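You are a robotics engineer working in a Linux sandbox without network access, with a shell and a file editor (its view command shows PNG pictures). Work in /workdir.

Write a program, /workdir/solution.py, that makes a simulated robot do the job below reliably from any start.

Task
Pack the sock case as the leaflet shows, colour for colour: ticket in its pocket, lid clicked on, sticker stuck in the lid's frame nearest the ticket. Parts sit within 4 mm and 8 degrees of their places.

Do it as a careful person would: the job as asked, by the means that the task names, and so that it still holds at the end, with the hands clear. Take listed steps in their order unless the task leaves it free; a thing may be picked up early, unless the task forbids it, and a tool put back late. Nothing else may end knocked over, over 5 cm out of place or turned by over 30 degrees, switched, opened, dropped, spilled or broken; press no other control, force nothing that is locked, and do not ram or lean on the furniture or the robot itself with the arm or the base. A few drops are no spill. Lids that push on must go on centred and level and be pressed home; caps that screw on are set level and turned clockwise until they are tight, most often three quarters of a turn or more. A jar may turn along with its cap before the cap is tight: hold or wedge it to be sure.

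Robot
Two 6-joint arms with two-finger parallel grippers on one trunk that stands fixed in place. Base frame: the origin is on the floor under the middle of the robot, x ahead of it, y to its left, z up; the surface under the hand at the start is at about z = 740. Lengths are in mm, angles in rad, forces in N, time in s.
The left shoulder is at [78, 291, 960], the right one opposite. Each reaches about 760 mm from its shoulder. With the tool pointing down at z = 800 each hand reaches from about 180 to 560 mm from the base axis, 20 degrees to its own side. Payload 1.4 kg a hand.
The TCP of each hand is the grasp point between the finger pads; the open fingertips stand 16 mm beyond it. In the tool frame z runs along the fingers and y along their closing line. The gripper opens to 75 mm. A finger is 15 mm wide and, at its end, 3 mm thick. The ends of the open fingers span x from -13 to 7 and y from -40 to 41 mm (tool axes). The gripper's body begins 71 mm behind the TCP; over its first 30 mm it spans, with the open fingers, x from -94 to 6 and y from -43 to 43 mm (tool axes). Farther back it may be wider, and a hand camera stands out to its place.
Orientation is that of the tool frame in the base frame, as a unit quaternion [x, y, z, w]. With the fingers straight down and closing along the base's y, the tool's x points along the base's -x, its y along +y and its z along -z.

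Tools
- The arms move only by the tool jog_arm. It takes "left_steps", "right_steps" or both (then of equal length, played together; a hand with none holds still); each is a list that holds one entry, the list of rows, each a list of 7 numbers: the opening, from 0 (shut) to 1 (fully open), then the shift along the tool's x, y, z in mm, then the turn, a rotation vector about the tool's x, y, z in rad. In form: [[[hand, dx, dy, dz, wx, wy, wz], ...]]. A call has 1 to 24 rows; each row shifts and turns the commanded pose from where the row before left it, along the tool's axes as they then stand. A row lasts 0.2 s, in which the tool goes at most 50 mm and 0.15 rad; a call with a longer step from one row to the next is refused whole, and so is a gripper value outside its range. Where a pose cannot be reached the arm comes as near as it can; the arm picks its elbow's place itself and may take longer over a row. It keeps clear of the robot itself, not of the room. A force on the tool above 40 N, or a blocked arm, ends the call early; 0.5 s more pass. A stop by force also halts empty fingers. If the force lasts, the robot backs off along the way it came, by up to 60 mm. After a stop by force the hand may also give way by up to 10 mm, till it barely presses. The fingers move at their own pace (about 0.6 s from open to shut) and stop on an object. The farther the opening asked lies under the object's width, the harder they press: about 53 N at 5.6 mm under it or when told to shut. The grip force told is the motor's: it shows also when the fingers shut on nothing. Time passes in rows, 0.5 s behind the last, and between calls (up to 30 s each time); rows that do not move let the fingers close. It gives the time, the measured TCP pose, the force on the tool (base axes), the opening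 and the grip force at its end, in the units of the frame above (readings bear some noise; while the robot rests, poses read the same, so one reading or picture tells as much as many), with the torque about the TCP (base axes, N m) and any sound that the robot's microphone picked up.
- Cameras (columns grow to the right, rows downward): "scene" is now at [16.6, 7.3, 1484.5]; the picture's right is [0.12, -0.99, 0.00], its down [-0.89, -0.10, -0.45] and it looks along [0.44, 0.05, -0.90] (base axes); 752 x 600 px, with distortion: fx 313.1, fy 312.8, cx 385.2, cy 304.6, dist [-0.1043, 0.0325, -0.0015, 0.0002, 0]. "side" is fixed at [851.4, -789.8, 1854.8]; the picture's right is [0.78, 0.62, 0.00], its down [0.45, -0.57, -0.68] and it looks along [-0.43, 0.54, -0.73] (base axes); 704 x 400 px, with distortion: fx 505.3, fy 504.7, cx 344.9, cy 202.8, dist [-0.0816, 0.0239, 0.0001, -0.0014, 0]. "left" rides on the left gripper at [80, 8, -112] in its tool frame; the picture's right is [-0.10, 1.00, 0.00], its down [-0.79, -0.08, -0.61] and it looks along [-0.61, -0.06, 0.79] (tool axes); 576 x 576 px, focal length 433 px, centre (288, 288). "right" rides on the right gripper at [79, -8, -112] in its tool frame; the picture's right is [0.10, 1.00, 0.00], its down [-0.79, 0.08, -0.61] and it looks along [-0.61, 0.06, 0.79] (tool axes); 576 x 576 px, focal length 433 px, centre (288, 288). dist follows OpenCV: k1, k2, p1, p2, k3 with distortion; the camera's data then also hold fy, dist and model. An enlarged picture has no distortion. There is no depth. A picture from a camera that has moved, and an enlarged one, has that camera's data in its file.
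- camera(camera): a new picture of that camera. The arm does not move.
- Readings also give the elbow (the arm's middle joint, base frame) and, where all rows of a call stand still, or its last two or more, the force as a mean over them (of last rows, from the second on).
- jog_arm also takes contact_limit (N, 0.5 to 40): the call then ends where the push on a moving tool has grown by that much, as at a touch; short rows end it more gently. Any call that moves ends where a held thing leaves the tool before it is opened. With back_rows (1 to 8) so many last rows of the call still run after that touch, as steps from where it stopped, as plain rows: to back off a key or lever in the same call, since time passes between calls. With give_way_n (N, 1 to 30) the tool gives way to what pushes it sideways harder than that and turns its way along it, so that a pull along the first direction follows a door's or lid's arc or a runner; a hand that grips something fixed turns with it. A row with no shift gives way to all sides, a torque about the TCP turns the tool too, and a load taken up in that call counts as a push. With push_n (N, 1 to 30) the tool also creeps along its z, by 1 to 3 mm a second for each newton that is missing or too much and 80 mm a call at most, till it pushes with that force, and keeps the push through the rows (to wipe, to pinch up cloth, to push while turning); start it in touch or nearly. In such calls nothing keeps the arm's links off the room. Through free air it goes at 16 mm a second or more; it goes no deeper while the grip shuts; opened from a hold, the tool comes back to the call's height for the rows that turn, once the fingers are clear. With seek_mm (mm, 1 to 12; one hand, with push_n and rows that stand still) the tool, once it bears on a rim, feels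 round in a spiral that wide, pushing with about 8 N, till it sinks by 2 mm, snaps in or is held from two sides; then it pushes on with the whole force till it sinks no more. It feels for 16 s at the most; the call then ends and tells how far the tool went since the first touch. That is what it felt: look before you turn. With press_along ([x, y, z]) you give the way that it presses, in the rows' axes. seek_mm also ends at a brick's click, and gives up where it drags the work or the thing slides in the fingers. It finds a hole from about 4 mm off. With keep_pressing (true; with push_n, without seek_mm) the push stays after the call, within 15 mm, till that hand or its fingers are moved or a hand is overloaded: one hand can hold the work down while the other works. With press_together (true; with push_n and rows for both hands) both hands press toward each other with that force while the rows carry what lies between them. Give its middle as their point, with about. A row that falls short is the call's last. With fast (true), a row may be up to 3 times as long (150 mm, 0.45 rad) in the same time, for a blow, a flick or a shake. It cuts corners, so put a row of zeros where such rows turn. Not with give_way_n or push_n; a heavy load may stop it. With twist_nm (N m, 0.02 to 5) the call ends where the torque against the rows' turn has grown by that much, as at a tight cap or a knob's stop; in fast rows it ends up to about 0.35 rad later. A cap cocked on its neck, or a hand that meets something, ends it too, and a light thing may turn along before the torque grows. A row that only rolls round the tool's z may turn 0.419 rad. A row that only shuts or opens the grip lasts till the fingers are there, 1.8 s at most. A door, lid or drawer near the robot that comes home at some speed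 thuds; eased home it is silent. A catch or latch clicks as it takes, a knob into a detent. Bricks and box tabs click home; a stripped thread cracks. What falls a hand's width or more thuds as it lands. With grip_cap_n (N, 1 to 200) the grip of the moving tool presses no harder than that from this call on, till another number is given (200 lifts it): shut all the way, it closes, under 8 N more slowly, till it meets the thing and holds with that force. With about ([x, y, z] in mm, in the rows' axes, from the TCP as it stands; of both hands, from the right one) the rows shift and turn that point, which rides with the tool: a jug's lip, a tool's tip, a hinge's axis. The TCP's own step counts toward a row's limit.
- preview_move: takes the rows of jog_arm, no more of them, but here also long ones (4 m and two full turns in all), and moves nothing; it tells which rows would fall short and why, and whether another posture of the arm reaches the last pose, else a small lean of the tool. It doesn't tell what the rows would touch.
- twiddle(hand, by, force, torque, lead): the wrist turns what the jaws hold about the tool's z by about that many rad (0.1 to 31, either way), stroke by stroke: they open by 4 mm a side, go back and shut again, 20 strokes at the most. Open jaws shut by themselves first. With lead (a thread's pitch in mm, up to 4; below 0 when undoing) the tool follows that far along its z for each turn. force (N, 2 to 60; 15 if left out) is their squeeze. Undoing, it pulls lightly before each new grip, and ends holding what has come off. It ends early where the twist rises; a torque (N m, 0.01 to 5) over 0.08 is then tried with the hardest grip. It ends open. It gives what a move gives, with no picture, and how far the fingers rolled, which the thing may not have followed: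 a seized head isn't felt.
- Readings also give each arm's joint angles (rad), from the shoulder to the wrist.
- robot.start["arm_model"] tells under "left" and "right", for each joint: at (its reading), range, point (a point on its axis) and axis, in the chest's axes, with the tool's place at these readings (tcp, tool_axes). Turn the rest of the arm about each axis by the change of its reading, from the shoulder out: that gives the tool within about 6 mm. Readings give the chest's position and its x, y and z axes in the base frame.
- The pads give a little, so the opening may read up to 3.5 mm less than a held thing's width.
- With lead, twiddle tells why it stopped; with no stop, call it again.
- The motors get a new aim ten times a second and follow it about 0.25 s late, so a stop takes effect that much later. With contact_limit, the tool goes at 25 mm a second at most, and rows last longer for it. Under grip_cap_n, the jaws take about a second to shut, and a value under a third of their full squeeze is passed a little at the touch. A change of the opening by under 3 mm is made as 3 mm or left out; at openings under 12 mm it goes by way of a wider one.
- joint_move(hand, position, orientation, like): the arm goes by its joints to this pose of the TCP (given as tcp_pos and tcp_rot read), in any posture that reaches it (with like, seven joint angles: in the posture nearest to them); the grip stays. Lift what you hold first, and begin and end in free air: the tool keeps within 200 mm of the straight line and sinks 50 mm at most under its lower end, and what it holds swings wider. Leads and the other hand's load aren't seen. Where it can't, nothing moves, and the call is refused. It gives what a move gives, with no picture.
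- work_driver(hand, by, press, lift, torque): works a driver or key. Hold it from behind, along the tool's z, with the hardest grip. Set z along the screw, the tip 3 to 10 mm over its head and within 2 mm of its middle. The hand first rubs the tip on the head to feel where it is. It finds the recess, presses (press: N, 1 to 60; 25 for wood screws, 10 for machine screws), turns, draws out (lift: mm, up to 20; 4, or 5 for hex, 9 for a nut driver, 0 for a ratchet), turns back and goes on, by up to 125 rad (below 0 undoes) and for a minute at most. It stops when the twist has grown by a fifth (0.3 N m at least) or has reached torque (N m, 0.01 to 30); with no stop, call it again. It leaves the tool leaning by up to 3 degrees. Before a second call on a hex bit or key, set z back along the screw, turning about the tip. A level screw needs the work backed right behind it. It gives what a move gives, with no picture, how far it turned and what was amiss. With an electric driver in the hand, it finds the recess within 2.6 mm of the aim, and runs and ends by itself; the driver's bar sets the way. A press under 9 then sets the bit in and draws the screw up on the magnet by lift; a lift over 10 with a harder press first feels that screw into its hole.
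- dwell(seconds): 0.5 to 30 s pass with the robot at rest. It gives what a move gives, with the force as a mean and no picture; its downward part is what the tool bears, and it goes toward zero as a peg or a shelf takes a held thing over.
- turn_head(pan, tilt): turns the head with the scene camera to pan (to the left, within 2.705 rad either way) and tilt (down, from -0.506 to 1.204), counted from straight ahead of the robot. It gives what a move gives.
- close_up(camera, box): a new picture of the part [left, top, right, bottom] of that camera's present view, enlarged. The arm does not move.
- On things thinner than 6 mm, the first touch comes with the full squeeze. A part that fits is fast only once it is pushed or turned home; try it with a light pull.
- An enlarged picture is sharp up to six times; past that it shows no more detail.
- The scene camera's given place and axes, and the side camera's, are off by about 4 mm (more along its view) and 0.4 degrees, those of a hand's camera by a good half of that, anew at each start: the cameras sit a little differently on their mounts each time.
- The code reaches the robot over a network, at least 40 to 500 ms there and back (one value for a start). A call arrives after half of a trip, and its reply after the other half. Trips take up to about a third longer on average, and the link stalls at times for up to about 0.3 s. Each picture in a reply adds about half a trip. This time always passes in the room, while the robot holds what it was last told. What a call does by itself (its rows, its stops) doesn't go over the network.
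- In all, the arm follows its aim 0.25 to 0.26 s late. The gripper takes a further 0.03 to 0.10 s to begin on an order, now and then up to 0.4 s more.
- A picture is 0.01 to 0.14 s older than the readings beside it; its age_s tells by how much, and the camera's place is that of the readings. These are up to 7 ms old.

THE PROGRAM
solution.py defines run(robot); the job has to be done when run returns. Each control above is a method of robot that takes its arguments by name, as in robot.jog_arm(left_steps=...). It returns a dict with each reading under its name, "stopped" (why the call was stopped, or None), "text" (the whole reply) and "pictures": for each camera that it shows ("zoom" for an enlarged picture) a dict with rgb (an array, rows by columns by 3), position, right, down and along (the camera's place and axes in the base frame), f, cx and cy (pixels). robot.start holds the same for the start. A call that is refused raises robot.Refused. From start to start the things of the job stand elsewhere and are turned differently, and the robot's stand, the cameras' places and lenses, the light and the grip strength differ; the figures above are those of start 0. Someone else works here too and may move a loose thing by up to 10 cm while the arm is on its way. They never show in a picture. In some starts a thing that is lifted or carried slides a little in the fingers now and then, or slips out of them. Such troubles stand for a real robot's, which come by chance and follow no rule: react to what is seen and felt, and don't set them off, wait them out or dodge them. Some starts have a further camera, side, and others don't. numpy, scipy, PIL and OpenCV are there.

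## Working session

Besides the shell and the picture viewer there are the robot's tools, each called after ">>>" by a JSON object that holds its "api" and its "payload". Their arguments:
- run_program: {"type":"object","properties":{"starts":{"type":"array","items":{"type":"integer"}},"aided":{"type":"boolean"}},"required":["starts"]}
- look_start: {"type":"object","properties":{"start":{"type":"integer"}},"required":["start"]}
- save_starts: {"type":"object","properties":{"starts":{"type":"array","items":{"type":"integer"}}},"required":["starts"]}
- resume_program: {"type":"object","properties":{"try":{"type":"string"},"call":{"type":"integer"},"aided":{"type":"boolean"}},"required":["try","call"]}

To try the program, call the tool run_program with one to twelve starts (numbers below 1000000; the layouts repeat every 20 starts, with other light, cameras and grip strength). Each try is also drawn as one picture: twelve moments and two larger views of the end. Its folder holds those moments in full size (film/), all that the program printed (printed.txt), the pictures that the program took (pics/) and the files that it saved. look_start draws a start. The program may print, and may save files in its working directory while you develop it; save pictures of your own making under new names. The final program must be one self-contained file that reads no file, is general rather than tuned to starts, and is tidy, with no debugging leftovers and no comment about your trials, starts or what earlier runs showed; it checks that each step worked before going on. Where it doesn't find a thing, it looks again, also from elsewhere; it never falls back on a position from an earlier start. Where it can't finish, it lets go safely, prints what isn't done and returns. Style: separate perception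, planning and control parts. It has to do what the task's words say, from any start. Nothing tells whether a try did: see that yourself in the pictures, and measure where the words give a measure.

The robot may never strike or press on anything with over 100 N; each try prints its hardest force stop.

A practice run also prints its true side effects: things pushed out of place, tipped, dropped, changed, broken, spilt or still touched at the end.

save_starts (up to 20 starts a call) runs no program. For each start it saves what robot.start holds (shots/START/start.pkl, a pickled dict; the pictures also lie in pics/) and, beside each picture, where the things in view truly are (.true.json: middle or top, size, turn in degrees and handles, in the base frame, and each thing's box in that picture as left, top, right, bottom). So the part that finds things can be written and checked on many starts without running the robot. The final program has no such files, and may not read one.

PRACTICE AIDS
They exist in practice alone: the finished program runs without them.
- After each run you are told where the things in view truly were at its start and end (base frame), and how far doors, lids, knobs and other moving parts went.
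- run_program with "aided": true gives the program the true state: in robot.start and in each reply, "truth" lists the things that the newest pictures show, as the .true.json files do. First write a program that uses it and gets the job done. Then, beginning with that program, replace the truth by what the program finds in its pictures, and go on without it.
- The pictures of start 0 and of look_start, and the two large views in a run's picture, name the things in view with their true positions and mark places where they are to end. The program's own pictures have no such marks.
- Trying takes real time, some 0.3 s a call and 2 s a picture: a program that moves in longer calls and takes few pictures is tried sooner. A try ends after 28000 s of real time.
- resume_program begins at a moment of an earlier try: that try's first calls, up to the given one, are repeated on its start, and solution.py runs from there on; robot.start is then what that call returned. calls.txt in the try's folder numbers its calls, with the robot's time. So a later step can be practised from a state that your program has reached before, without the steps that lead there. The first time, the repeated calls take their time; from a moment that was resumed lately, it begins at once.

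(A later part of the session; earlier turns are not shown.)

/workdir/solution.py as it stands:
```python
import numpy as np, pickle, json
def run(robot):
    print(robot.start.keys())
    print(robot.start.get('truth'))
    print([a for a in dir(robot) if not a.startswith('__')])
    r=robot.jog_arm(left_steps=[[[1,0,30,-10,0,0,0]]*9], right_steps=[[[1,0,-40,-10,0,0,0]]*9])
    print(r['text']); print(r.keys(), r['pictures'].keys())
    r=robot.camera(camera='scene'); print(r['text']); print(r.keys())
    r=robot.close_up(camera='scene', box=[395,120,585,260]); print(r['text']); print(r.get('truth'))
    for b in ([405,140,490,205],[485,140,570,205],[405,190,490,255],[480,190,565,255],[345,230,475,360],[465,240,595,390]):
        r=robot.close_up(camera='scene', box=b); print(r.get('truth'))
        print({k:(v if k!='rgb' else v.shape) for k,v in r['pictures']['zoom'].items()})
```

View /workdir/view/a.png

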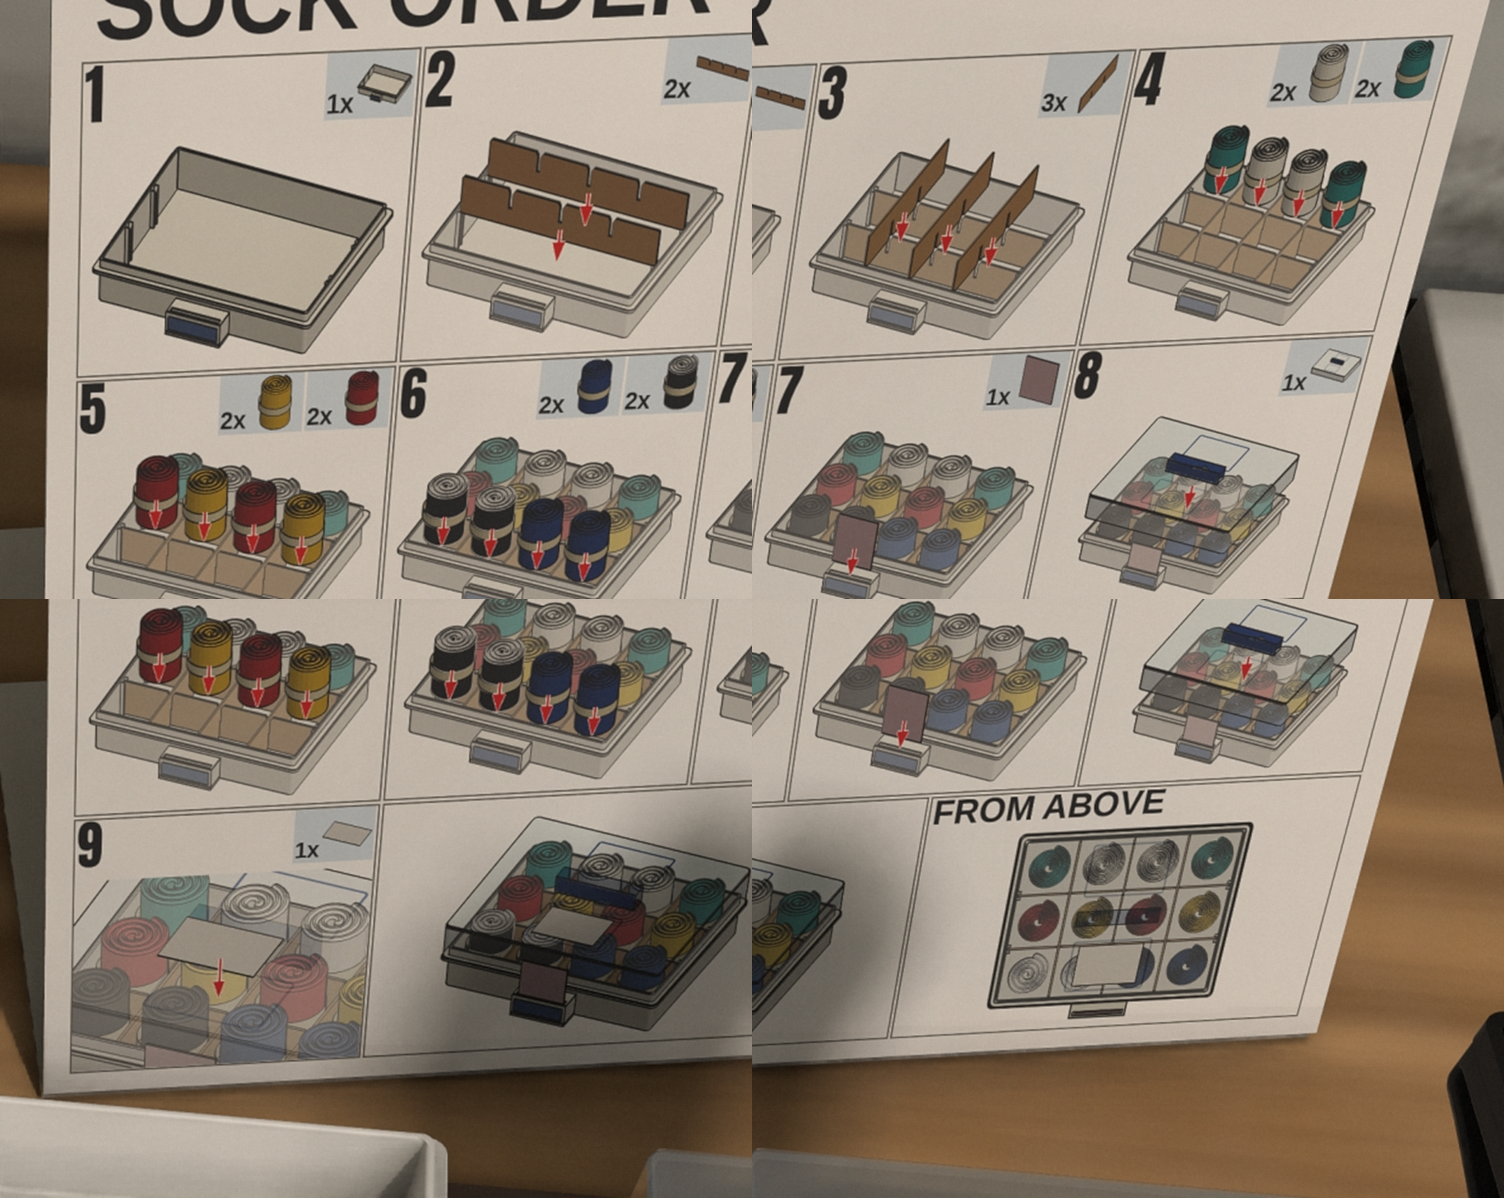

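View /workdir/view/b.png

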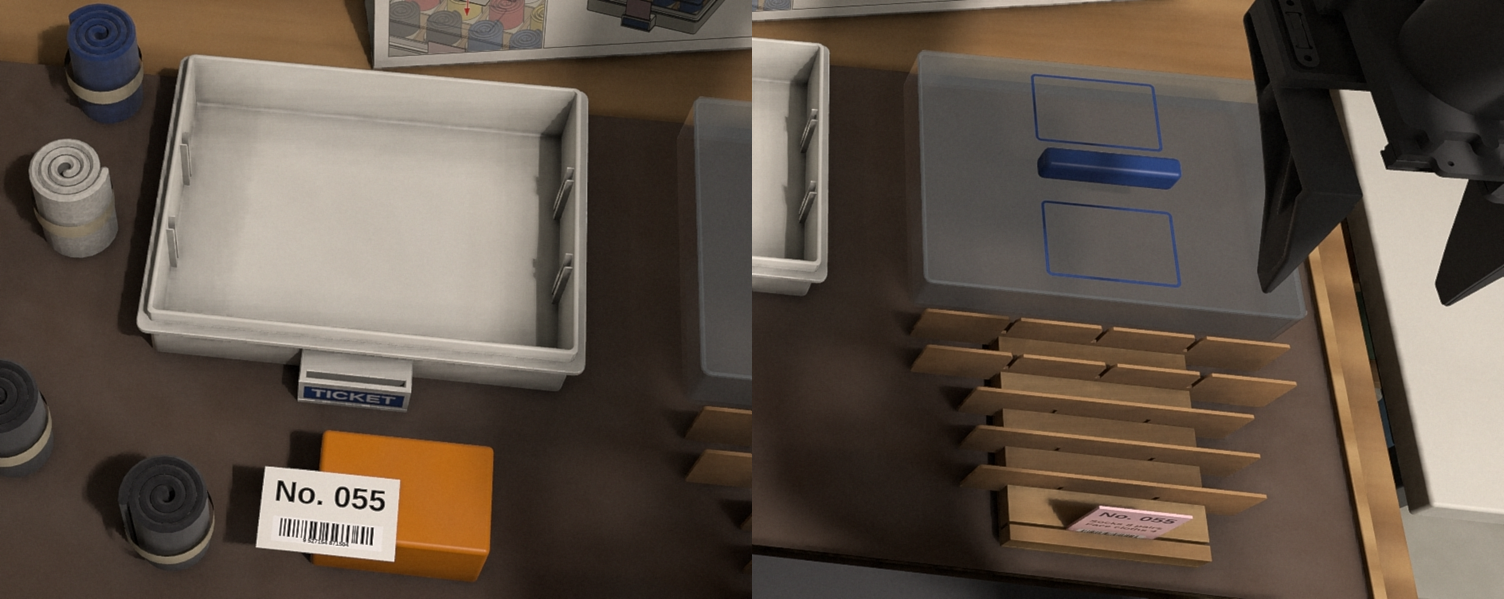

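```bash
cd /workdir; python3 -c "
import cv2, numpy as np
rows=[]
for i in (11,17,15):
    a=cv2.imread(f'shots/{i}/pics/000_side.png'); print(a.shape, open(f'shots/{i}/pics/000_side.json').read())
    b=cv2.imread(f'shots/{i}/pics/000_right.png')
    a=cv2.resize(a,(int(a.shape[1]*576/a.shape[0]),576),interpolation=cv2.INTER_CUBIC)
    r=np.zeros((576,1600,3),np.uint8); r[:,:a.shape[1]]=a[:,:1024]; r[:,1024:]=b; rows.append(r)
cv2.imwrite('view/a.png',np.vstack(rows))
"
```

```text
(400, 704, 3) {"position": [68.7, 642.9, 1738.5], "right": [-0.8799, -0.4752, 0.0], "down": [-0.4048, 0.7494, -0.5239], "along": [0.249, -0.461, -0.8518], "f": 372.3, "cx": 344.9, "cy": 202.8, "fy": 371.8, "dist": [-0.0816, 0.0239, 0.0001, -0.0014, 0], "model": "radial", "age_s": 0.109}
(400, 704, 3) {"position": [683.0, -635.3, 1503.6], "right": [0.8788, 0.4771, 0.0], "down": [0.3355, -0.618, -0.711], "along": [-0.3393, 0.6249, -0.7032], "f": 368.4, "cx": 344.9, "cy": 202.8, "fy": 367.9, "dist": [-0.0816, 0.0239, 0.0001, -0.0014, 0], "model": "radial", "age_s": 0.133}
(400, 704, 3) {"position": [-267.5, -485.9, 1612.0], "right": [0.5225, -0.8526, 0.0], "down": [-0.6371, -0.3904, -0.6646], "along": [0.5667, 0.3473, -0.7472], "f": 442.7, "cx": 344.9, "cy": 202.8, "fy": 442.2, "dist": [-0.0816, 0.0239, 0.0001, -0.0014, 0], "model": "radial", "age_s": 0.1}
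```

View /workdir/view/a.png

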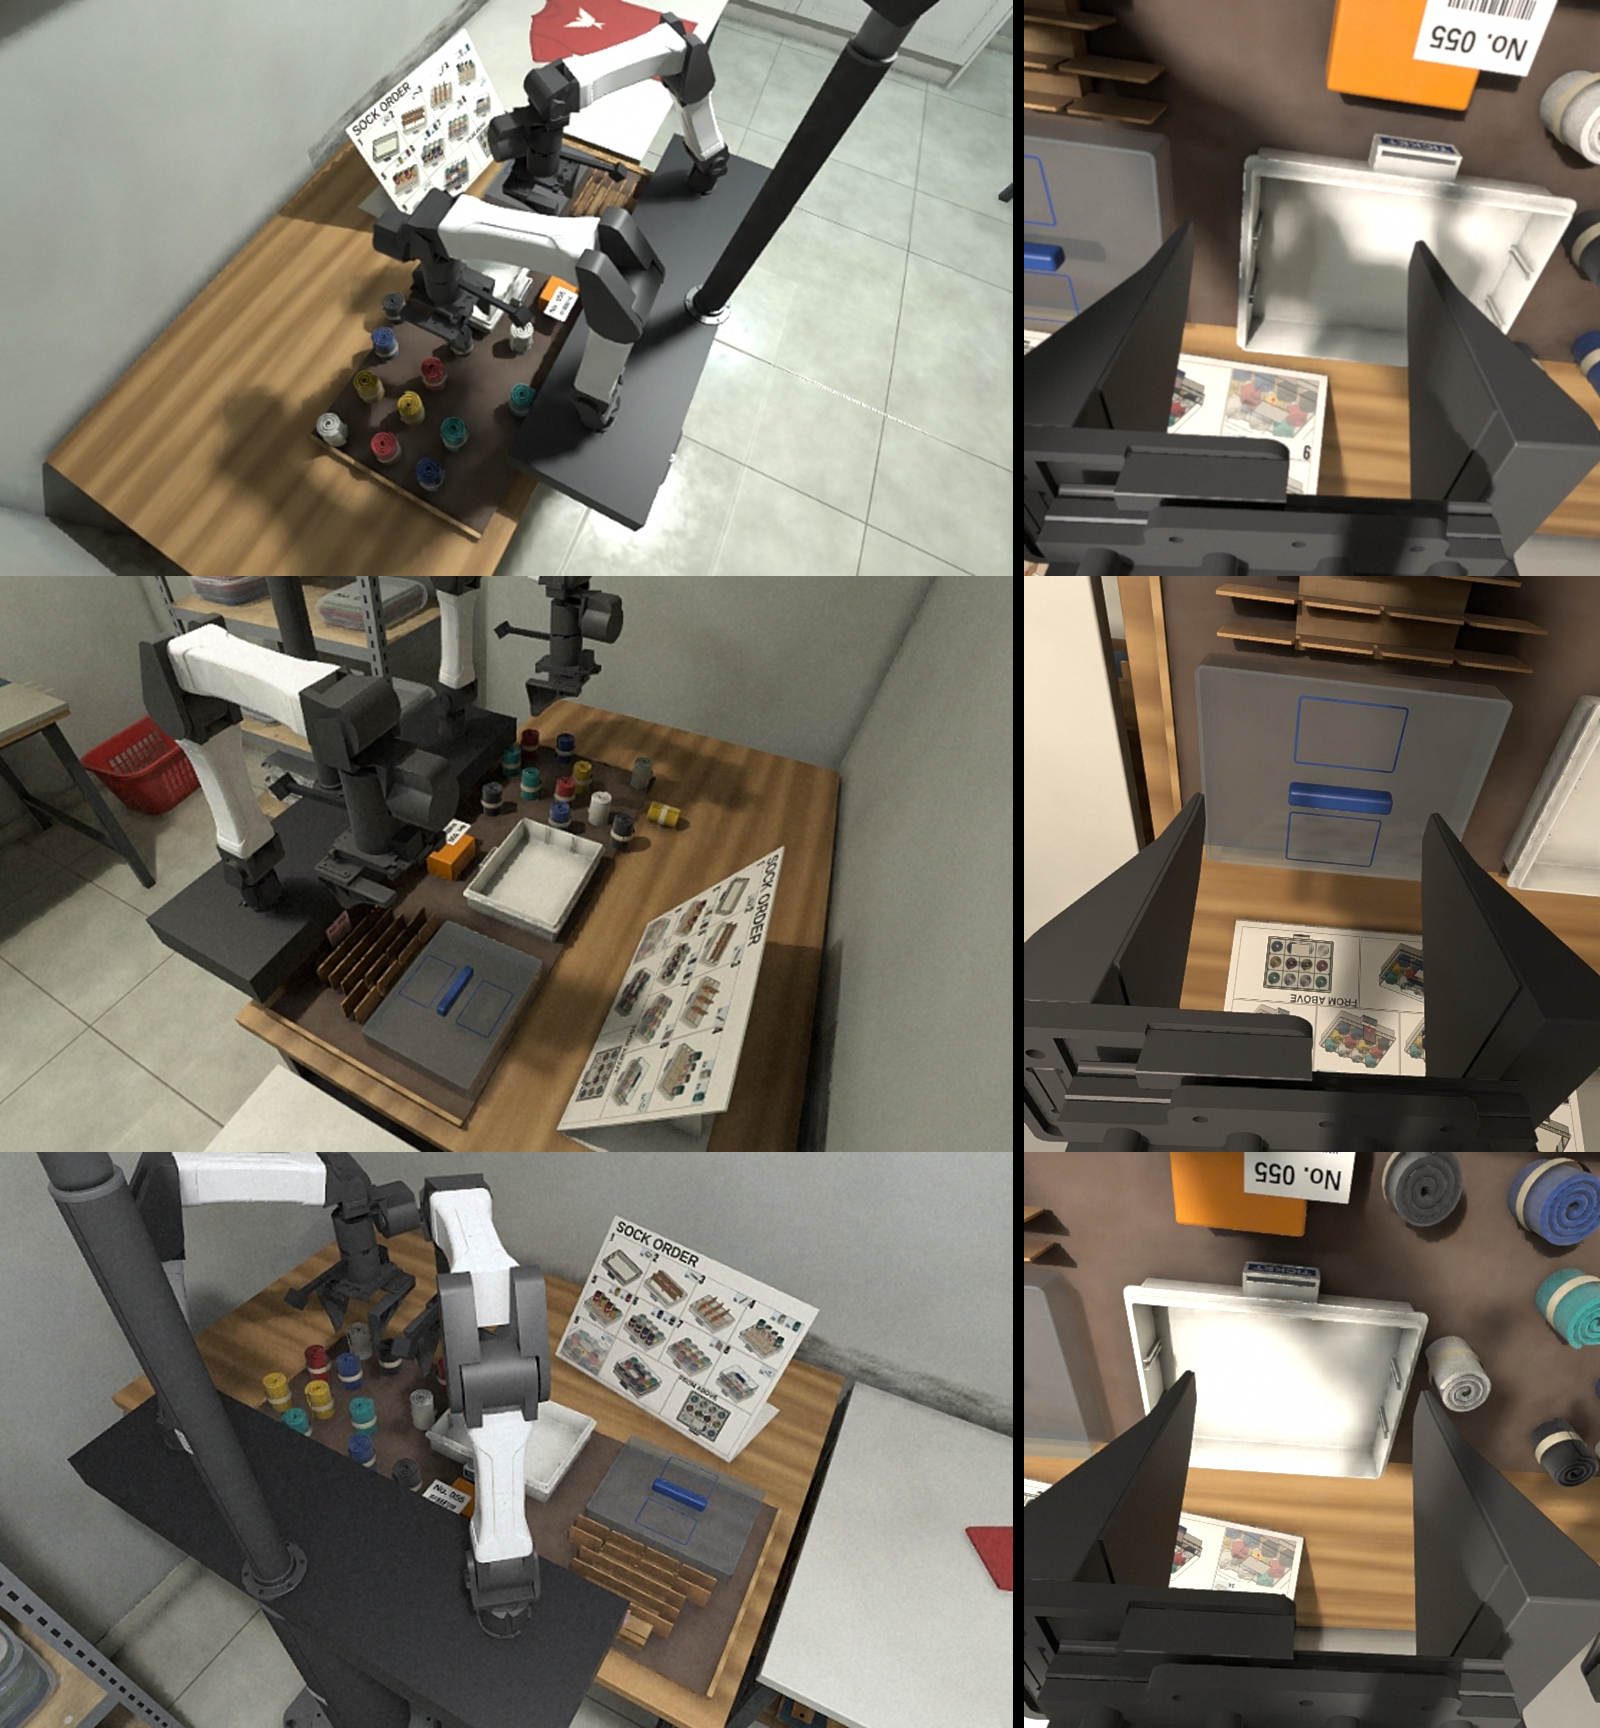

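```bash
mkdir -p /workdir/dev; cd /workdir/dev; cat > base.py <<'EOF'
import numpy as np, cv2, pickle, json, time
from scipy.spatial.transform import Rotation as Rot
def rv(v): return Rot.from_rotvec(np.asarray(v,float)).as_matrix()
def lg(R): return Rot.from_matrix(R).as_rotvec()
def pose(R=None,p=None):
    T=np.eye(4)
    if R is not None: T[:3,:3]=R
    if p is not None: T[:3,3]=p
    return T
def inv(T): return pose(T[:3,:3].T,-T[:3,:3].T@T[:3,3])
def app(T,P): return np.asarray(P,float)@T[:3,:3].T+T[:3,3]
DOWN=np.diag([-1.,1,-1])
def tool(yaw=0,pitch=0,roll=0):
    return rv([0,0,np.radians(yaw)])@DOWN@rv([0,np.radians(pitch),0])@rv([np.radians(roll),0,0])
def read(r,s): return pose(Rot.from_quat(r[s+'_tcp_rot']).as_matrix(),r[s+'_tcp_pos'])
class Cam:
    def __init__(s,d,rgb=None):
        s.d=d; s.rgb=d['rgb'] if rgb is None else rgb
        R=np.array([d['right'],d['down'],d['along']],float).T
        u,_,v=np.linalg.svd(R); s.T=pose(u@v,d['position'])
        s.K=np.array([[d['f'],0,d['cx']],[0,d.get('fy',d['f']),d['cy']],[0,0,1.]]); s.dist=np.array(d.get('dist',np.zeros(5)),float)
    def proj(s,P):
        Q=app(inv(s.T),np.atleast_2d(P)); return cv2.projectPoints(Q,np.zeros(3),np.zeros(3),s.K,s.dist)[0][:,0]
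    def ray(s,uv):
        n=cv2.undistortPointsIter(np.atleast_2d(np.asarray(uv,float))[:,None],s.K,s.dist,None,None,(3,30,1e-9))[:,0]
        return np.c_[n,np.ones(len(n))]@s.T[:3,:3].T
    def atz(s,uv,z):
        d=s.ray(uv); o=s.T[:3,3]; return o+d*((z-o[2])/d[:,2])[:,None]
def load(path):
    return Cam(json.load(open(path+'.json')),cv2.imread(path+'.png')[...,::-1].copy())
def tri(obs):
    A=np.zeros((3,3));b=np.zeros(3)
    for c,uv in obs:
        d=c.ray(uv)[0];d/=np.linalg.norm(d);M=np.eye(3)-np.outer(d,d);A+=M;b+=M@c.T[:3,3]
    return np.linalg.solve(A,b)
def rows(A,B,grip,step=30,turn=0.12,n=None):
    w=lg(A[:3,:3].T@B[:3,:3]); d=B[:3,3]-A[:3,3]
    n=n or max(1,int(np.ceil(max(np.linalg.norm(d)/step,np.linalg.norm(w)/turn))))
    out=[]
    for i in range(n):
        R=A[:3,:3]@rv(w*i/n); out.append([grip,*map(float,R.T@d/n),*map(float,w/n)])
    return out
class Arm:
    def __init__(s,robot,side):
        s.robot=robot;s.side=side;s.r=robot.start;s.cmd=read(s.r,side);s.grip=1.
    def jog(s,rw,**k):
        for i in range(0,len(rw),24):
            s.r=s.robot.jog_arm(**{s.side+'_steps':[rw[i:i+24]]},**k)
        for l in s.r['text'].split('\n'):
            if 'reach' in l or 'stop' in l or 'sound' in l: print('   !',l)
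        return s.r
    def go(s,T,hold=0,step=30,turn=.12,**k):
        rw=rows(s.cmd,T,s.grip,step,turn)+[[s.grip,0,0,0,0,0,0]]*hold; s.cmd=T.copy(); return s.jog(rw,**k)
    def meas(s): return read(s.r,s.side)
    def err(s):
        M=s.meas(); return np.round(np.r_[M[:3,3]-s.cmd[:3,3],np.degrees(lg(M[:3,:3]@s.cmd[:3,:3].T))],2)
np.set_printoptions(suppress=True,precision=2,linewidth=170)
EOF
cat > e1.py <<'EOF'
def run(robot):
    L=Arm(robot,'left');R=Arm(robot,'right')
    L.go(pose(tool(),[330,330,980]))
    def show(t): print(t,R.r['time_s'],R.meas()[:3,3],R.err(),R.r['right_ft_force'],R.r['right_joint angles'])
    T=pose(tool(90),[420,-30,900]); R.go(T); show('go')
    for i in range(3): R.go(T); show('zero')
    for ax in (0,1,2):
      for sg in (1,-1):
        for i in range(8):
            T[ax,3]+=sg; R.go(T); show(f'ax{ax} {sg}')
    for i in range(3):
        T[2,3]+=40; R.go(T); show('up'); T[2,3]-=40; R.go(T); show('down')
    print(R.r['text'])
    for y in (-70,10,90):
      for x in (400,450):
        R.go(pose(tool(90),[x,y,860]),hold=2); show('v'); robot.camera(camera='right')
EOF
cat base.py e1.py > ../solution.py
cd ..; python3 -c "
import sys; sys.path.insert(0,'dev')
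from base import *
c=load('shots/0/pics/000_scene'); s=load('shots/0/pics/000_side')
for z in (860,880,900): print(z,c.atz([[626,535],[157,473],[400,377],[240,362]],z)[:,:2].ravel(), s.atz([[152,232],[205,277],[330,180]],z)[:,:2].ravel())
"
```

```text
860 [ -71.8  -423.54  -73.    424.73  167.02   -5.15  156.59  329.2 ] [ -55.05 -449.27  160.91 -456.12  183.69  -15.06]
880 [ -68.97 -409.74  -70.14  411.36  162.2    -4.75  152.1   318.89] [ -36.82 -456.12  174.79 -462.83  197.11  -30.63]
900 [ -66.14 -395.95  -67.27  397.99  157.39   -4.36  147.62  308.58] [ -18.6  -462.97  188.68 -469.54  210.54  -46.21]
```

>>> {"api": "run_program", "payload": {"starts": [0]}}

```text
start 0: the program ran to its end; ended at 84 s after 71 calls; force stops 0; side effects: none; picture: runs/003_start0/film.png
truly, at the start (base frame, mm): long divider middle [346.0, -310.0, 774.0], turned -90.0 degrees; long divider middle [321.0, -310.0, 774.0], turned -90.0 degrees; short divider middle [296.0, -310.0, 774.0], turned -90.0 degrees; short divider middle [271.0, -310.0, 774.0], turned -90.0 degrees; short divider middle [246.0, -310.0, 774.0], turned -90.0 degrees; pink ticket middle [221.0, -310.0, 786.0], turned -90.0 degrees; teal rolled face cloth middle [297.0, 288.0, 782.0], turned -4.0 degrees; white rolled face cloth middle [447.0, 164.0, 782.0], turned -164.0 degrees; white rolled face cloth middle [499.0, 368.0, 782.0], turned 179.0 degrees; teal rolled face cloth middle [321.0, 367.0, 782.0], turned -179.0 degrees; red sock roll middle [415.0, 246.0, 782.0], turned 98.0 degrees; yellow sock roll middle [540.0, 285.0, 782.0], turned 10.0 degrees; red sock roll middle [415.0, 410.0, 782.0], turned -168.0 degrees; yellow sock roll middle [415.0, 328.0, 782.0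], turned -121.0 degrees; black sock roll middle [258.0, 81.0, 782.0], turned 27.0 degrees; black sock roll middle [302.0, 176.0, 782.0], turned -7.0 degrees
truly, at the end (base frame, mm): long divider middle [346.0, -310.0, 774.0], turned -90.0 degrees; long divider middle [321.0, -310.0, 774.0], turned -90.0 degrees; short divider middle [296.0, -310.0, 774.0], turned -90.0 degrees; short divider middle [271.0, -310.0, 774.0], turned -90.0 degrees; short divider middle [246.0, -310.0, 774.0], turned -90.0 degrees; pink ticket middle [221.0, -310.0, 786.0], turned -90.0 degrees; teal rolled face cloth middle [297.0, 288.0, 782.0], turned -4.0 degrees; white rolled face cloth middle [447.0, 164.0, 782.0], turned -164.0 degrees; white rolled face cloth middle [499.0, 368.0, 782.0], turned 179.0 degrees; teal rolled face cloth middle [321.0, 367.0, 782.0], turned -179.0 degrees; red sock roll middle [415.0, 246.0, 782.0], turned 98.0 degrees; yellow sock roll middle [540.0, 285.0, 782.0], turned 10.0 degrees; red sock roll middle [415.0, 410.0, 782.0], turned -168.0 degrees; yellow sock roll middle [415.0, 328.0, 782.0], turned -121.0 degrees; black sock roll middle [258.0, 81.0, 782.0], turned 27.0 degrees; black sock roll middle [302.0, 176.0, 782.0], turned -7.0 degrees
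1.372, 1.576, -0.852]
up 69.7 [434.  -18.9 931. ] [14.   11.1  -9.    3.49 -4.46 -0.16] [-4.0, -3.7, -2.5] [0.717, 0.881, 0.0, 0.75, 1.412, 1.576, -0.852]
down 71.0 [415.1 -34.7 887.1] [ -4.9   -4.7  -12.9   -1.62   1.3   -0.16] [6.2, 5.5, 0.9] [0.717, 0.902, 0.0, 0.901, 1.375, 1.576, -0.852]
time_s: 71.0
left_tcp_pos: [330.3, 330.7, 979.7]
left_tcp_rot: [-0.003, 1.0, 0.006, 0.008]
left_ft_force: [-1.8, 0.1, -0.7]
left_torque: [0.06, -0.06, 0.06]
left_finger_gap: 74.9
left_finger_force: 0.1
left_joint angles: [-0.093, 0.15, 0.0, 1.662, 1.312, 1.581, -0.087]
left_elbow: [119.1, 306.0, 1220.9]
right_tcp_pos: [415.1, -34.7, 887.1]
right_tcp_rot: [-0.706, 0.708, -0.002, -0.018]
right_ft_force: [6.2, 5.5, 0.9]
right_torque: [-0.08, 0.0, 0.0]
right_finger_gap: 74.9
right_finger_force: 0.1
right_joint angles: [0.717, 0.902, 0.0, 0.901, 1.375, 1.576, -0.852]
right_elbow: [231.0, -150.9, 1124.0]
right joints allow a turn about the tool's z of: [2.967, -1.222]
chest position: [-0.1, 0.0, 960.1]
chest axes: [[1.0, 0.0, 0.0], [0.0, 1.0, 0.0], [0.0, 0.0, 1.0]]
head pan, tilt: [0.115, 1.11]
v 72.7 [396.9 -72.8 845.7] [ -3.1   -2.8  -14.3   -1.05   0.73  -0.65] [4.6, 6.1, 0.0] [0.679, 0.73, 0.0, 1.37, 1.063, 1.576, -0.881]
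v 75.0 [449.2 -71.7 857.1] [-0.8  -1.7  -2.9   0.32 -0.97 -0.65] [-7.9, -5.5, -1.1] [0.613, 0.866, 0.0, 1.079, 1.18, 1.578, -0.946]
v 77.8 [400.6   7.8 860. ] [ 0.6  -2.2   0.    0.73 -1.05  0.65] [-6.8, -7.2, -1.1] [0.803, 0.937, 0.0, 0.935, 1.25, 1.574, -0.778]
   ! right hand out of reach, approached as far as the arm can: row 2 (row 2: joint 4 at its end (1 is at the shoulder); short by 7.0 mm and 0.0 rad)
v 79.7 [471.6  36.  859.1] [21.6  26.   -0.9   7.06 -7.87 -0.81] [-2.9, -2.7, -2.3] [0.745, 1.241, 0.0, 0.351, 1.367, 1.574, -0.808]
   ! right hand out of reach, approached as far as the arm can: row 1 (row 1: joint 4 at its end (1 is at the shoulder); short by 11.0 mm and 0.0 rad)
   ! stops so far: 1
   ! stopped in row 2 (right hand): the arm was blocked; the commanded pose is now the measured one
v 81.9 [473.8  50.4 823.7] [ 73.8  -39.6  -36.3    7.3   -8.6    0.16] [-20.7, -20.9, -3.9] [0.764, 1.299, 0.0, 0.377, 1.271, 1.581, -0.81]
   ! right hand out of reach, approached as far as the arm can: row 1 (row 1: the arm can't take that pose from this posture; short by 23.0 mm and 0.0 rad)
   ! stops so far: 1
v 83.6 [484.6  58.8 843.9] [ 34.6  -31.2  -16.1   10.08 -11.38   0.  ] [0.3, 1.4, -1.3] [0.763, 1.321, 0.0, 0.258, 1.299, 1.581, -0.81]
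```

```bash
cd /workdir; head -62 runs/003_start0/printed.txt | cut -c1-190
```

```text
go 5.8 [419.  -29.  904.8] [-1.    1.    4.8   0.32 -0.81 -0.81] [-7.4, -5.9, -1.9] [0.721, 0.878, 0.0, 0.866, 1.384, 1.576, -0.834]
zero 6.9 [419.4 -29.  904.8] [-0.6   1.    4.8   0.32 -0.81 -0.49] [-5.0, -4.0, -0.7] [0.721, 0.878, 0.0, 0.866, 1.384, 1.576, -0.841]
zero 8.0 [419.4 -29.  904.8] [-0.6   1.    4.8   0.32 -0.81 -0.49] [-5.5, -3.9, -0.6] [0.721, 0.878, 0.0, 0.866, 1.384, 1.576, -0.841]
zero 9.1 [419.5 -29.  904.8] [-0.5   1.    4.8   0.32 -0.81 -0.49] [-5.7, -4.1, -0.7] [0.721, 0.878, 0.0, 0.866, 1.384, 1.576, -0.841]
ax0 1 10.2 [419.7 -28.8 905.8] [-1.3   1.2   5.8   0.32 -0.81 -0.49] [-8.5, -7.3, -1.2] [0.721, 0.881, 0.0, 0.859, 1.388, 1.576, -0.841]
ax0 1 11.3 [420.  -29.2 906.1] [-2.    0.8   6.1   0.16 -0.81 -0.4 ] [-3.7, -2.4, 0.3] [0.719, 0.881, 0.0, 0.855, 1.391, 1.576, -0.845]
ax0 1 12.5 [421.  -30.4 905.6] [-2.   -0.4   5.6   0.16 -0.65 -0.4 ] [-8.9, -7.1, -3.1] [0.717, 0.885, 0.0, 0.852, 1.395, 1.576, -0.846]
ax0 1 13.6 [422.1 -29.8 905.5] [-1.9   0.2   5.5   0.16 -0.65 -0.4 ] [-8.7, -6.4, -2.4] [0.716, 0.892, 0.0, 0.838, 1.4, 1.576, -0.846]
ax0 1 14.7 [422.6 -29.6 905.3] [-2.4   0.4   5.3   0.16 -0.65 -0.4 ] [-7.9, -6.6, -2.6] [0.716, 0.895, 0.0, 0.833, 1.401, 1.576, -0.848]
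ax0 1 15.9 [424.1 -28.9 906.4] [-1.9   1.1   6.4   0.32 -0.81 -0.4 ] [-9.4, -6.2, -2.3] [0.716, 0.902, 0.0, 0.817, 1.408, 1.576, -0.848]
ax0 1 17.0 [427.1 -28.3 906.3] [ 0.1   1.7   6.3   0.49 -1.13 -0.49] [-9.1, -6.8, -3.3] [0.712, 0.911, 0.0, 0.799, 1.408, 1.576, -0.852]
ax0 1 18.1 [429.4 -27.1 906.1] [ 1.4   2.9   6.1   0.73 -1.38 -0.32] [-9.7, -6.4, -3.3] [0.71, 0.916, 0.0, 0.791, 1.408, 1.576, -0.852]
ax0 -1 19.2 [429.9 -27.  906.3] [ 2.9   3.    6.3   0.81 -1.46 -0.49] [-3.0, -1.8, -0.6] [0.71, 0.92, 0.0, 0.784, 1.41, 1.576, -0.853]
ax0 -1 20.4 [430.  -26.7 906.3] [ 4.    3.3   6.3   0.81 -1.46 -0.4 ] [1.3, 2.2, 1.3] [0.71, 0.922, 0.0, 0.78, 1.41, 1.576, -0.852]
ax0 -1 21.5 [429.2 -27.3 904.7] [ 4.2   2.7   4.7   0.57 -1.21 -0.4 ] [2.4, 1.4, 1.8] [0.71, 0.923, 0.0, 0.785, 1.412, 1.576, -0.852]
ax0 -1 22.7 [426.5 -28.6 901.5] [ 2.5   1.4   1.5  -0.   -0.49 -0.4 ] [3.9, 4.7, 1.7] [0.712, 0.925, 0.0, 0.796, 1.414, 1.576, -0.852]
ax0 -1 23.8 [423.4 -30.9 897.5] [ 0.4  -0.9  -2.5  -0.57  0.24 -0.4 ] [5.6, 4.3, 3.0] [0.712, 0.925, 0.0, 0.812, 1.414, 1.576, -0.852]
ax0 -1 24.9 [421.7 -32.1 894. ] [-0.3  -2.1  -6.   -1.05  0.73 -0.32] [7.1, 5.6, 0.3] [0.714, 0.927, 0.0, 0.824, 1.412, 1.576, -0.852]
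ax0 -1 26.0 [420.6 -32.4 892.2] [-0.4  -2.4  -7.8  -1.22  0.89 -0.32] [8.3, 6.5, 1.1] [0.714, 0.929, 0.0, 0.831, 1.41, 1.576, -0.852]
ax0 -1 27.1 [420.5 -32.3 891.1] [ 0.5  -2.3  -8.9  -1.3   0.97 -0.16] [8.4, 6.7, 2.0] [0.716, 0.929, 0.0, 0.834, 1.407, 1.576, -0.852]
ax1 1 28.3 [419.8 -32.2 891.2] [-0.2  -3.2  -8.8  -1.3   0.97 -0.16] [2.9, 2.1, -1.2] [0.716, 0.927, 0.0, 0.838, 1.405, 1.576, -0.852]
ax1 1 29.4 [419.8 -32.1 891.3] [-0.2  -4.1  -8.7  -1.3   0.97 -0.16] [2.7, 2.2, -0.3] [0.716, 0.927, 0.0, 0.838, 1.405, 1.576, -0.852]
ax1 1 30.5 [419.4 -32.3 891.2] [-0.6  -5.3  -8.8  -1.3   0.97 -0.16] [-1.5, -3.3, -3.0] [0.716, 0.925, 0.0, 0.841, 1.405, 1.576, -0.852]
ax1 1 31.6 [419.3 -32.1 891.3] [-0.7  -6.1  -8.7  -1.3   0.97 -0.16] [-3.1, -4.0, -2.3] [0.717, 0.925, 0.0, 0.841, 1.405, 1.576, -0.85]
ax1 1 32.7 [419.5 -29.9 892.8] [-0.5  -4.9  -7.2  -0.97  0.65  0.  ] [-4.1, -4.6, -2.5] [0.719, 0.923, 0.0, 0.834, 1.403, 1.576, -0.85]
ax1 1 33.8 [422.  -27.  898.5] [ 2.   -3.   -1.5  -0.41  0.08  0.  ] [-5.4, -5.8, -2.4] [0.721, 0.922, 0.0, 0.815, 1.408, 1.576, -0.85]
ax1 1 35.0 [421.7 -26.3 899.1] [ 1.7  -3.3  -0.9  -0.24 -0.08  0.08] [-6.5, -5.8, -2.4] [0.723, 0.922, 0.0, 0.812, 1.41, 1.576, -0.85]
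ax1 1 36.1 [423.5 -24.1 902.5] [ 3.5  -2.1   2.5   0.24 -0.73  0.16] [-7.4, -6.1, -2.0] [0.723, 0.92, 0.0, 0.798, 1.41, 1.576, -0.85]
ax1 -1 37.2 [423.5 -23.8 902.6] [ 3.5  -0.8   2.6   0.32 -0.65  0.16] [-6.0, -6.2, -1.5] [0.724, 0.922, 0.0, 0.798, 1.412, 1.576, -0.85]
ax1 -1 38.3 [424.  -23.7 902.8] [ 4.    0.3   2.8   0.32 -0.81  0.16] [0.1, -1.0, 1.2] [0.723, 0.923, 0.0, 0.792, 1.412, 1.576, -0.85]
ax1 -1 39.4 [423.3 -24.6 901.6] [ 3.3   0.4   1.6  -0.   -0.49  0.08] [4.4, 3.6, 1.5] [0.723, 0.925, 0.0, 0.796, 1.414, 1.576, -0.85]
ax1 -1 40.6 [422.9 -25.3 901. ] [ 2.9   0.7   1.   -0.08 -0.4   0.08] [2.2, 1.2, 2.1] [0.723, 0.923, 0.0, 0.799, 1.414, 1.576, -0.85]
ax1 -1 41.7 [422.4 -26.3 899.8] [ 2.4   0.7  -0.2  -0.24 -0.24  0.16] [5.5, 3.6, 1.6] [0.721, 0.925, 0.0, 0.805, 1.414, 1.576, -0.85]
ax1 -1 42.8 [420.2 -28.5 895.9] [ 0.2  -0.5  -4.1  -0.81  0.49  0.  ] [5.9, 6.1, 2.0] [0.721, 0.925, 0.0, 0.819, 1.414, 1.576, -0.85]
ax1 -1 43.9 [418.8 -30.3 892.2] [-1.2  -1.3  -7.8  -1.22  1.05  0.  ] [6.6, 6.6, 0.6] [0.719, 0.927, 0.0, 0.833, 1.41, 1.576, -0.85]
ax1 -1 45.0 [419.  -31.  891.6] [-1.   -1.   -8.4  -1.3   0.97 -0.16] [7.3, 7.5, 0.5] [0.719, 0.927, 0.0, 0.836, 1.407, 1.576, -0.852]
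ax2 1 46.1 [418.9 -31.1 891.5] [-1.1  -1.1  -9.5  -1.3   0.97 -0.16] [6.9, 6.0, 0.5] [0.719, 0.927, 0.0, 0.836, 1.407, 1.576, -0.852]
ax2 1 47.2 [418.6 -31.4 891.7] [ -1.4   -1.4  -10.3   -1.3    1.13   0.  ] [3.9, 4.5, -0.1] [0.719, 0.925, 0.0, 0.838, 1.407, 1.576, -0.852]
ax2 1 48.4 [418.6 -31.4 891.8] [ -1.4   -1.4  -11.2   -1.3    1.13  -0.16] [4.3, 4.4, -0.3] [0.719, 0.925, 0.0, 0.838, 1.408, 1.576, -0.852]
ax2 1 49.5 [418.5 -32.  891.6] [ -1.5   -2.   -12.4   -1.3    1.13  -0.16] [-0.3, 0.3, -2.2] [0.717, 0.923, 0.0, 0.841, 1.407, 1.576, -0.852]
ax2 1 50.5 [418.1 -32.2 891.9] [ -1.9   -2.2  -13.1   -1.38   1.22  -0.16] [-2.4, -2.5, -2.9] [0.719, 0.923, 0.0, 0.841, 1.408, 1.576, -0.852]
ax2 1 51.8 [418.1 -32.  892.6] [ -1.9   -2.   -13.4   -1.38   1.05  -0.16] [-2.0, -1.6, -2.4] [0.719, 0.923, 0.0, 0.84, 1.41, 1.576, -0.852]
ax2 1 52.9 [417.9 -31.9 893.4] [ -2.1   -1.9  -13.6   -1.38   1.05   0.  ] [-2.4, -3.1, -2.8] [0.719, 0.922, 0.0, 0.838, 1.414, 1.576, -0.852]
ax2 1 54.0 [417.8 -32.  893.7] [ -2.2   -2.   -14.3   -1.38   1.05   0.  ] [-2.3, -2.1, -2.6] [0.719, 0.922, 0.0, 0.836, 1.415, 1.576, -0.852]
ax2 -1 55.1 [417.8 -31.9 893.9] [ -2.2   -1.9  -13.1   -1.38   1.05   0.  ] [-1.9, -1.6, -2.3] [0.719, 0.922, 0.0, 0.836, 1.415, 1.576, -0.852]
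ax2 -1 56.2 [418.  -31.9 894.2] [ -2.    -1.9  -11.8   -1.3    1.13   0.  ] [-0.7, -0.2, -2.1] [0.719, 0.922, 0.0, 0.834, 1.415, 1.576, -0.852]
ax2 -1 57.4 [418.1 -31.8 894.3] [ -1.9   -1.8  -10.7   -1.3    1.13   0.  ] [1.0, 0.3, -1.6] [0.719, 0.922, 0.0, 0.834, 1.415, 1.576, -0.852]
ax2 -1 58.5 [418.2 -31.6 894.3] [-1.8  -1.6  -9.7  -1.3   0.97  0.  ] [2.5, 1.3, -0.6] [0.719, 0.922, 0.0, 0.833, 1.415, 1.576, -0.852]
ax2 -1 59.6 [419.1 -31.7 894.3] [-0.9  -1.7  -8.7  -1.22  1.05 -0.16] [5.3, 6.5, 1.4] [0.717, 0.923, 0.0, 0.831, 1.415, 1.576, -0.852]
ax2 -1 60.7 [419.2 -31.4 893.6] [-0.8  -1.4  -8.4  -1.22  1.05 -0.16] [7.1, 6.6, 1.3] [0.717, 0.923, 0.0, 0.833, 1.412, 1.576, -0.852]
ax2 -1 61.9 [419.2 -31.3 893.4] [-0.8  -1.3  -7.6  -1.22  1.05 -0.16] [6.2, 6.4, 2.0] [0.717, 0.923, 0.0, 0.834, 1.41, 1.576, -0.852]
ax2 -1 63.1 [419.1 -31.1 891.6] [-0.9  -1.1  -8.4  -1.22  1.05  0.  ] [8.3, 7.6, 1.6] [0.719, 0.925, 0.0, 0.84, 1.403, 1.576, -0.852]
   ! right hand out of reach, approached as far as the arm can: row 2 (row 2: joint 4 at its end (1 is at the shoulder); short by 8.0 mm and 0.0 rad)
up 64.4 [439.8 -12.9 930.5] [19.8  17.1  -9.5   4.3  -5.43  0.  ] [-3.9, -3.2, -3.8] [0.719, 0.904, 0.0, 0.712, 1.407, 1.576, -0.852]
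down 65.7 [413.9 -35.3 880.6] [ -6.1   -5.3  -19.4   -2.19   2.03   0.  ] [6.6, 6.5, -0.1] [0.719, 0.916, 0.0, 0.901, 1.375, 1.576, -0.85]
up 67.1 [435.8 -17.1 932.7] [15.8  12.9  -7.3   3.89 -4.86 -0.08] [-5.9, -5.0, -2.9] [0.717, 0.883, 0.0, 0.742, 1.408, 1.576, -0.852]
down 68.4 [414.1 -35.8 883.5] [ -5.9   -5.8  -16.5   -1.86   1.7   -0.16] [6.5, 6.6, 0.7] [0.717, 0.906, 0.0, 0.908, 1.372, 1.576, -0.852]
up 69.7 [434.  -18.9 931. ] [14.   11.1  -9.    3.49 -4.46 -0.16] [-4.0, -3.7, -2.5] [0.717, 0.881, 0.0, 0.75, 1.412, 1.576, -0.852]
down 71.0 [415.1 -34.7 887.1] [ -4.9   -4.7  -12.9   -1.62   1.3   -0.16] [6.2, 5.5, 0.9] [0.717, 0.902, 0.0, 0.901, 1.375, 1.576, -0.852]
time_s: 71.0
left_tcp_pos: [330.3, 330.7, 979.7]
left_tcp_rot: [-0.003, 1.0, 0.006, 0.008]
```

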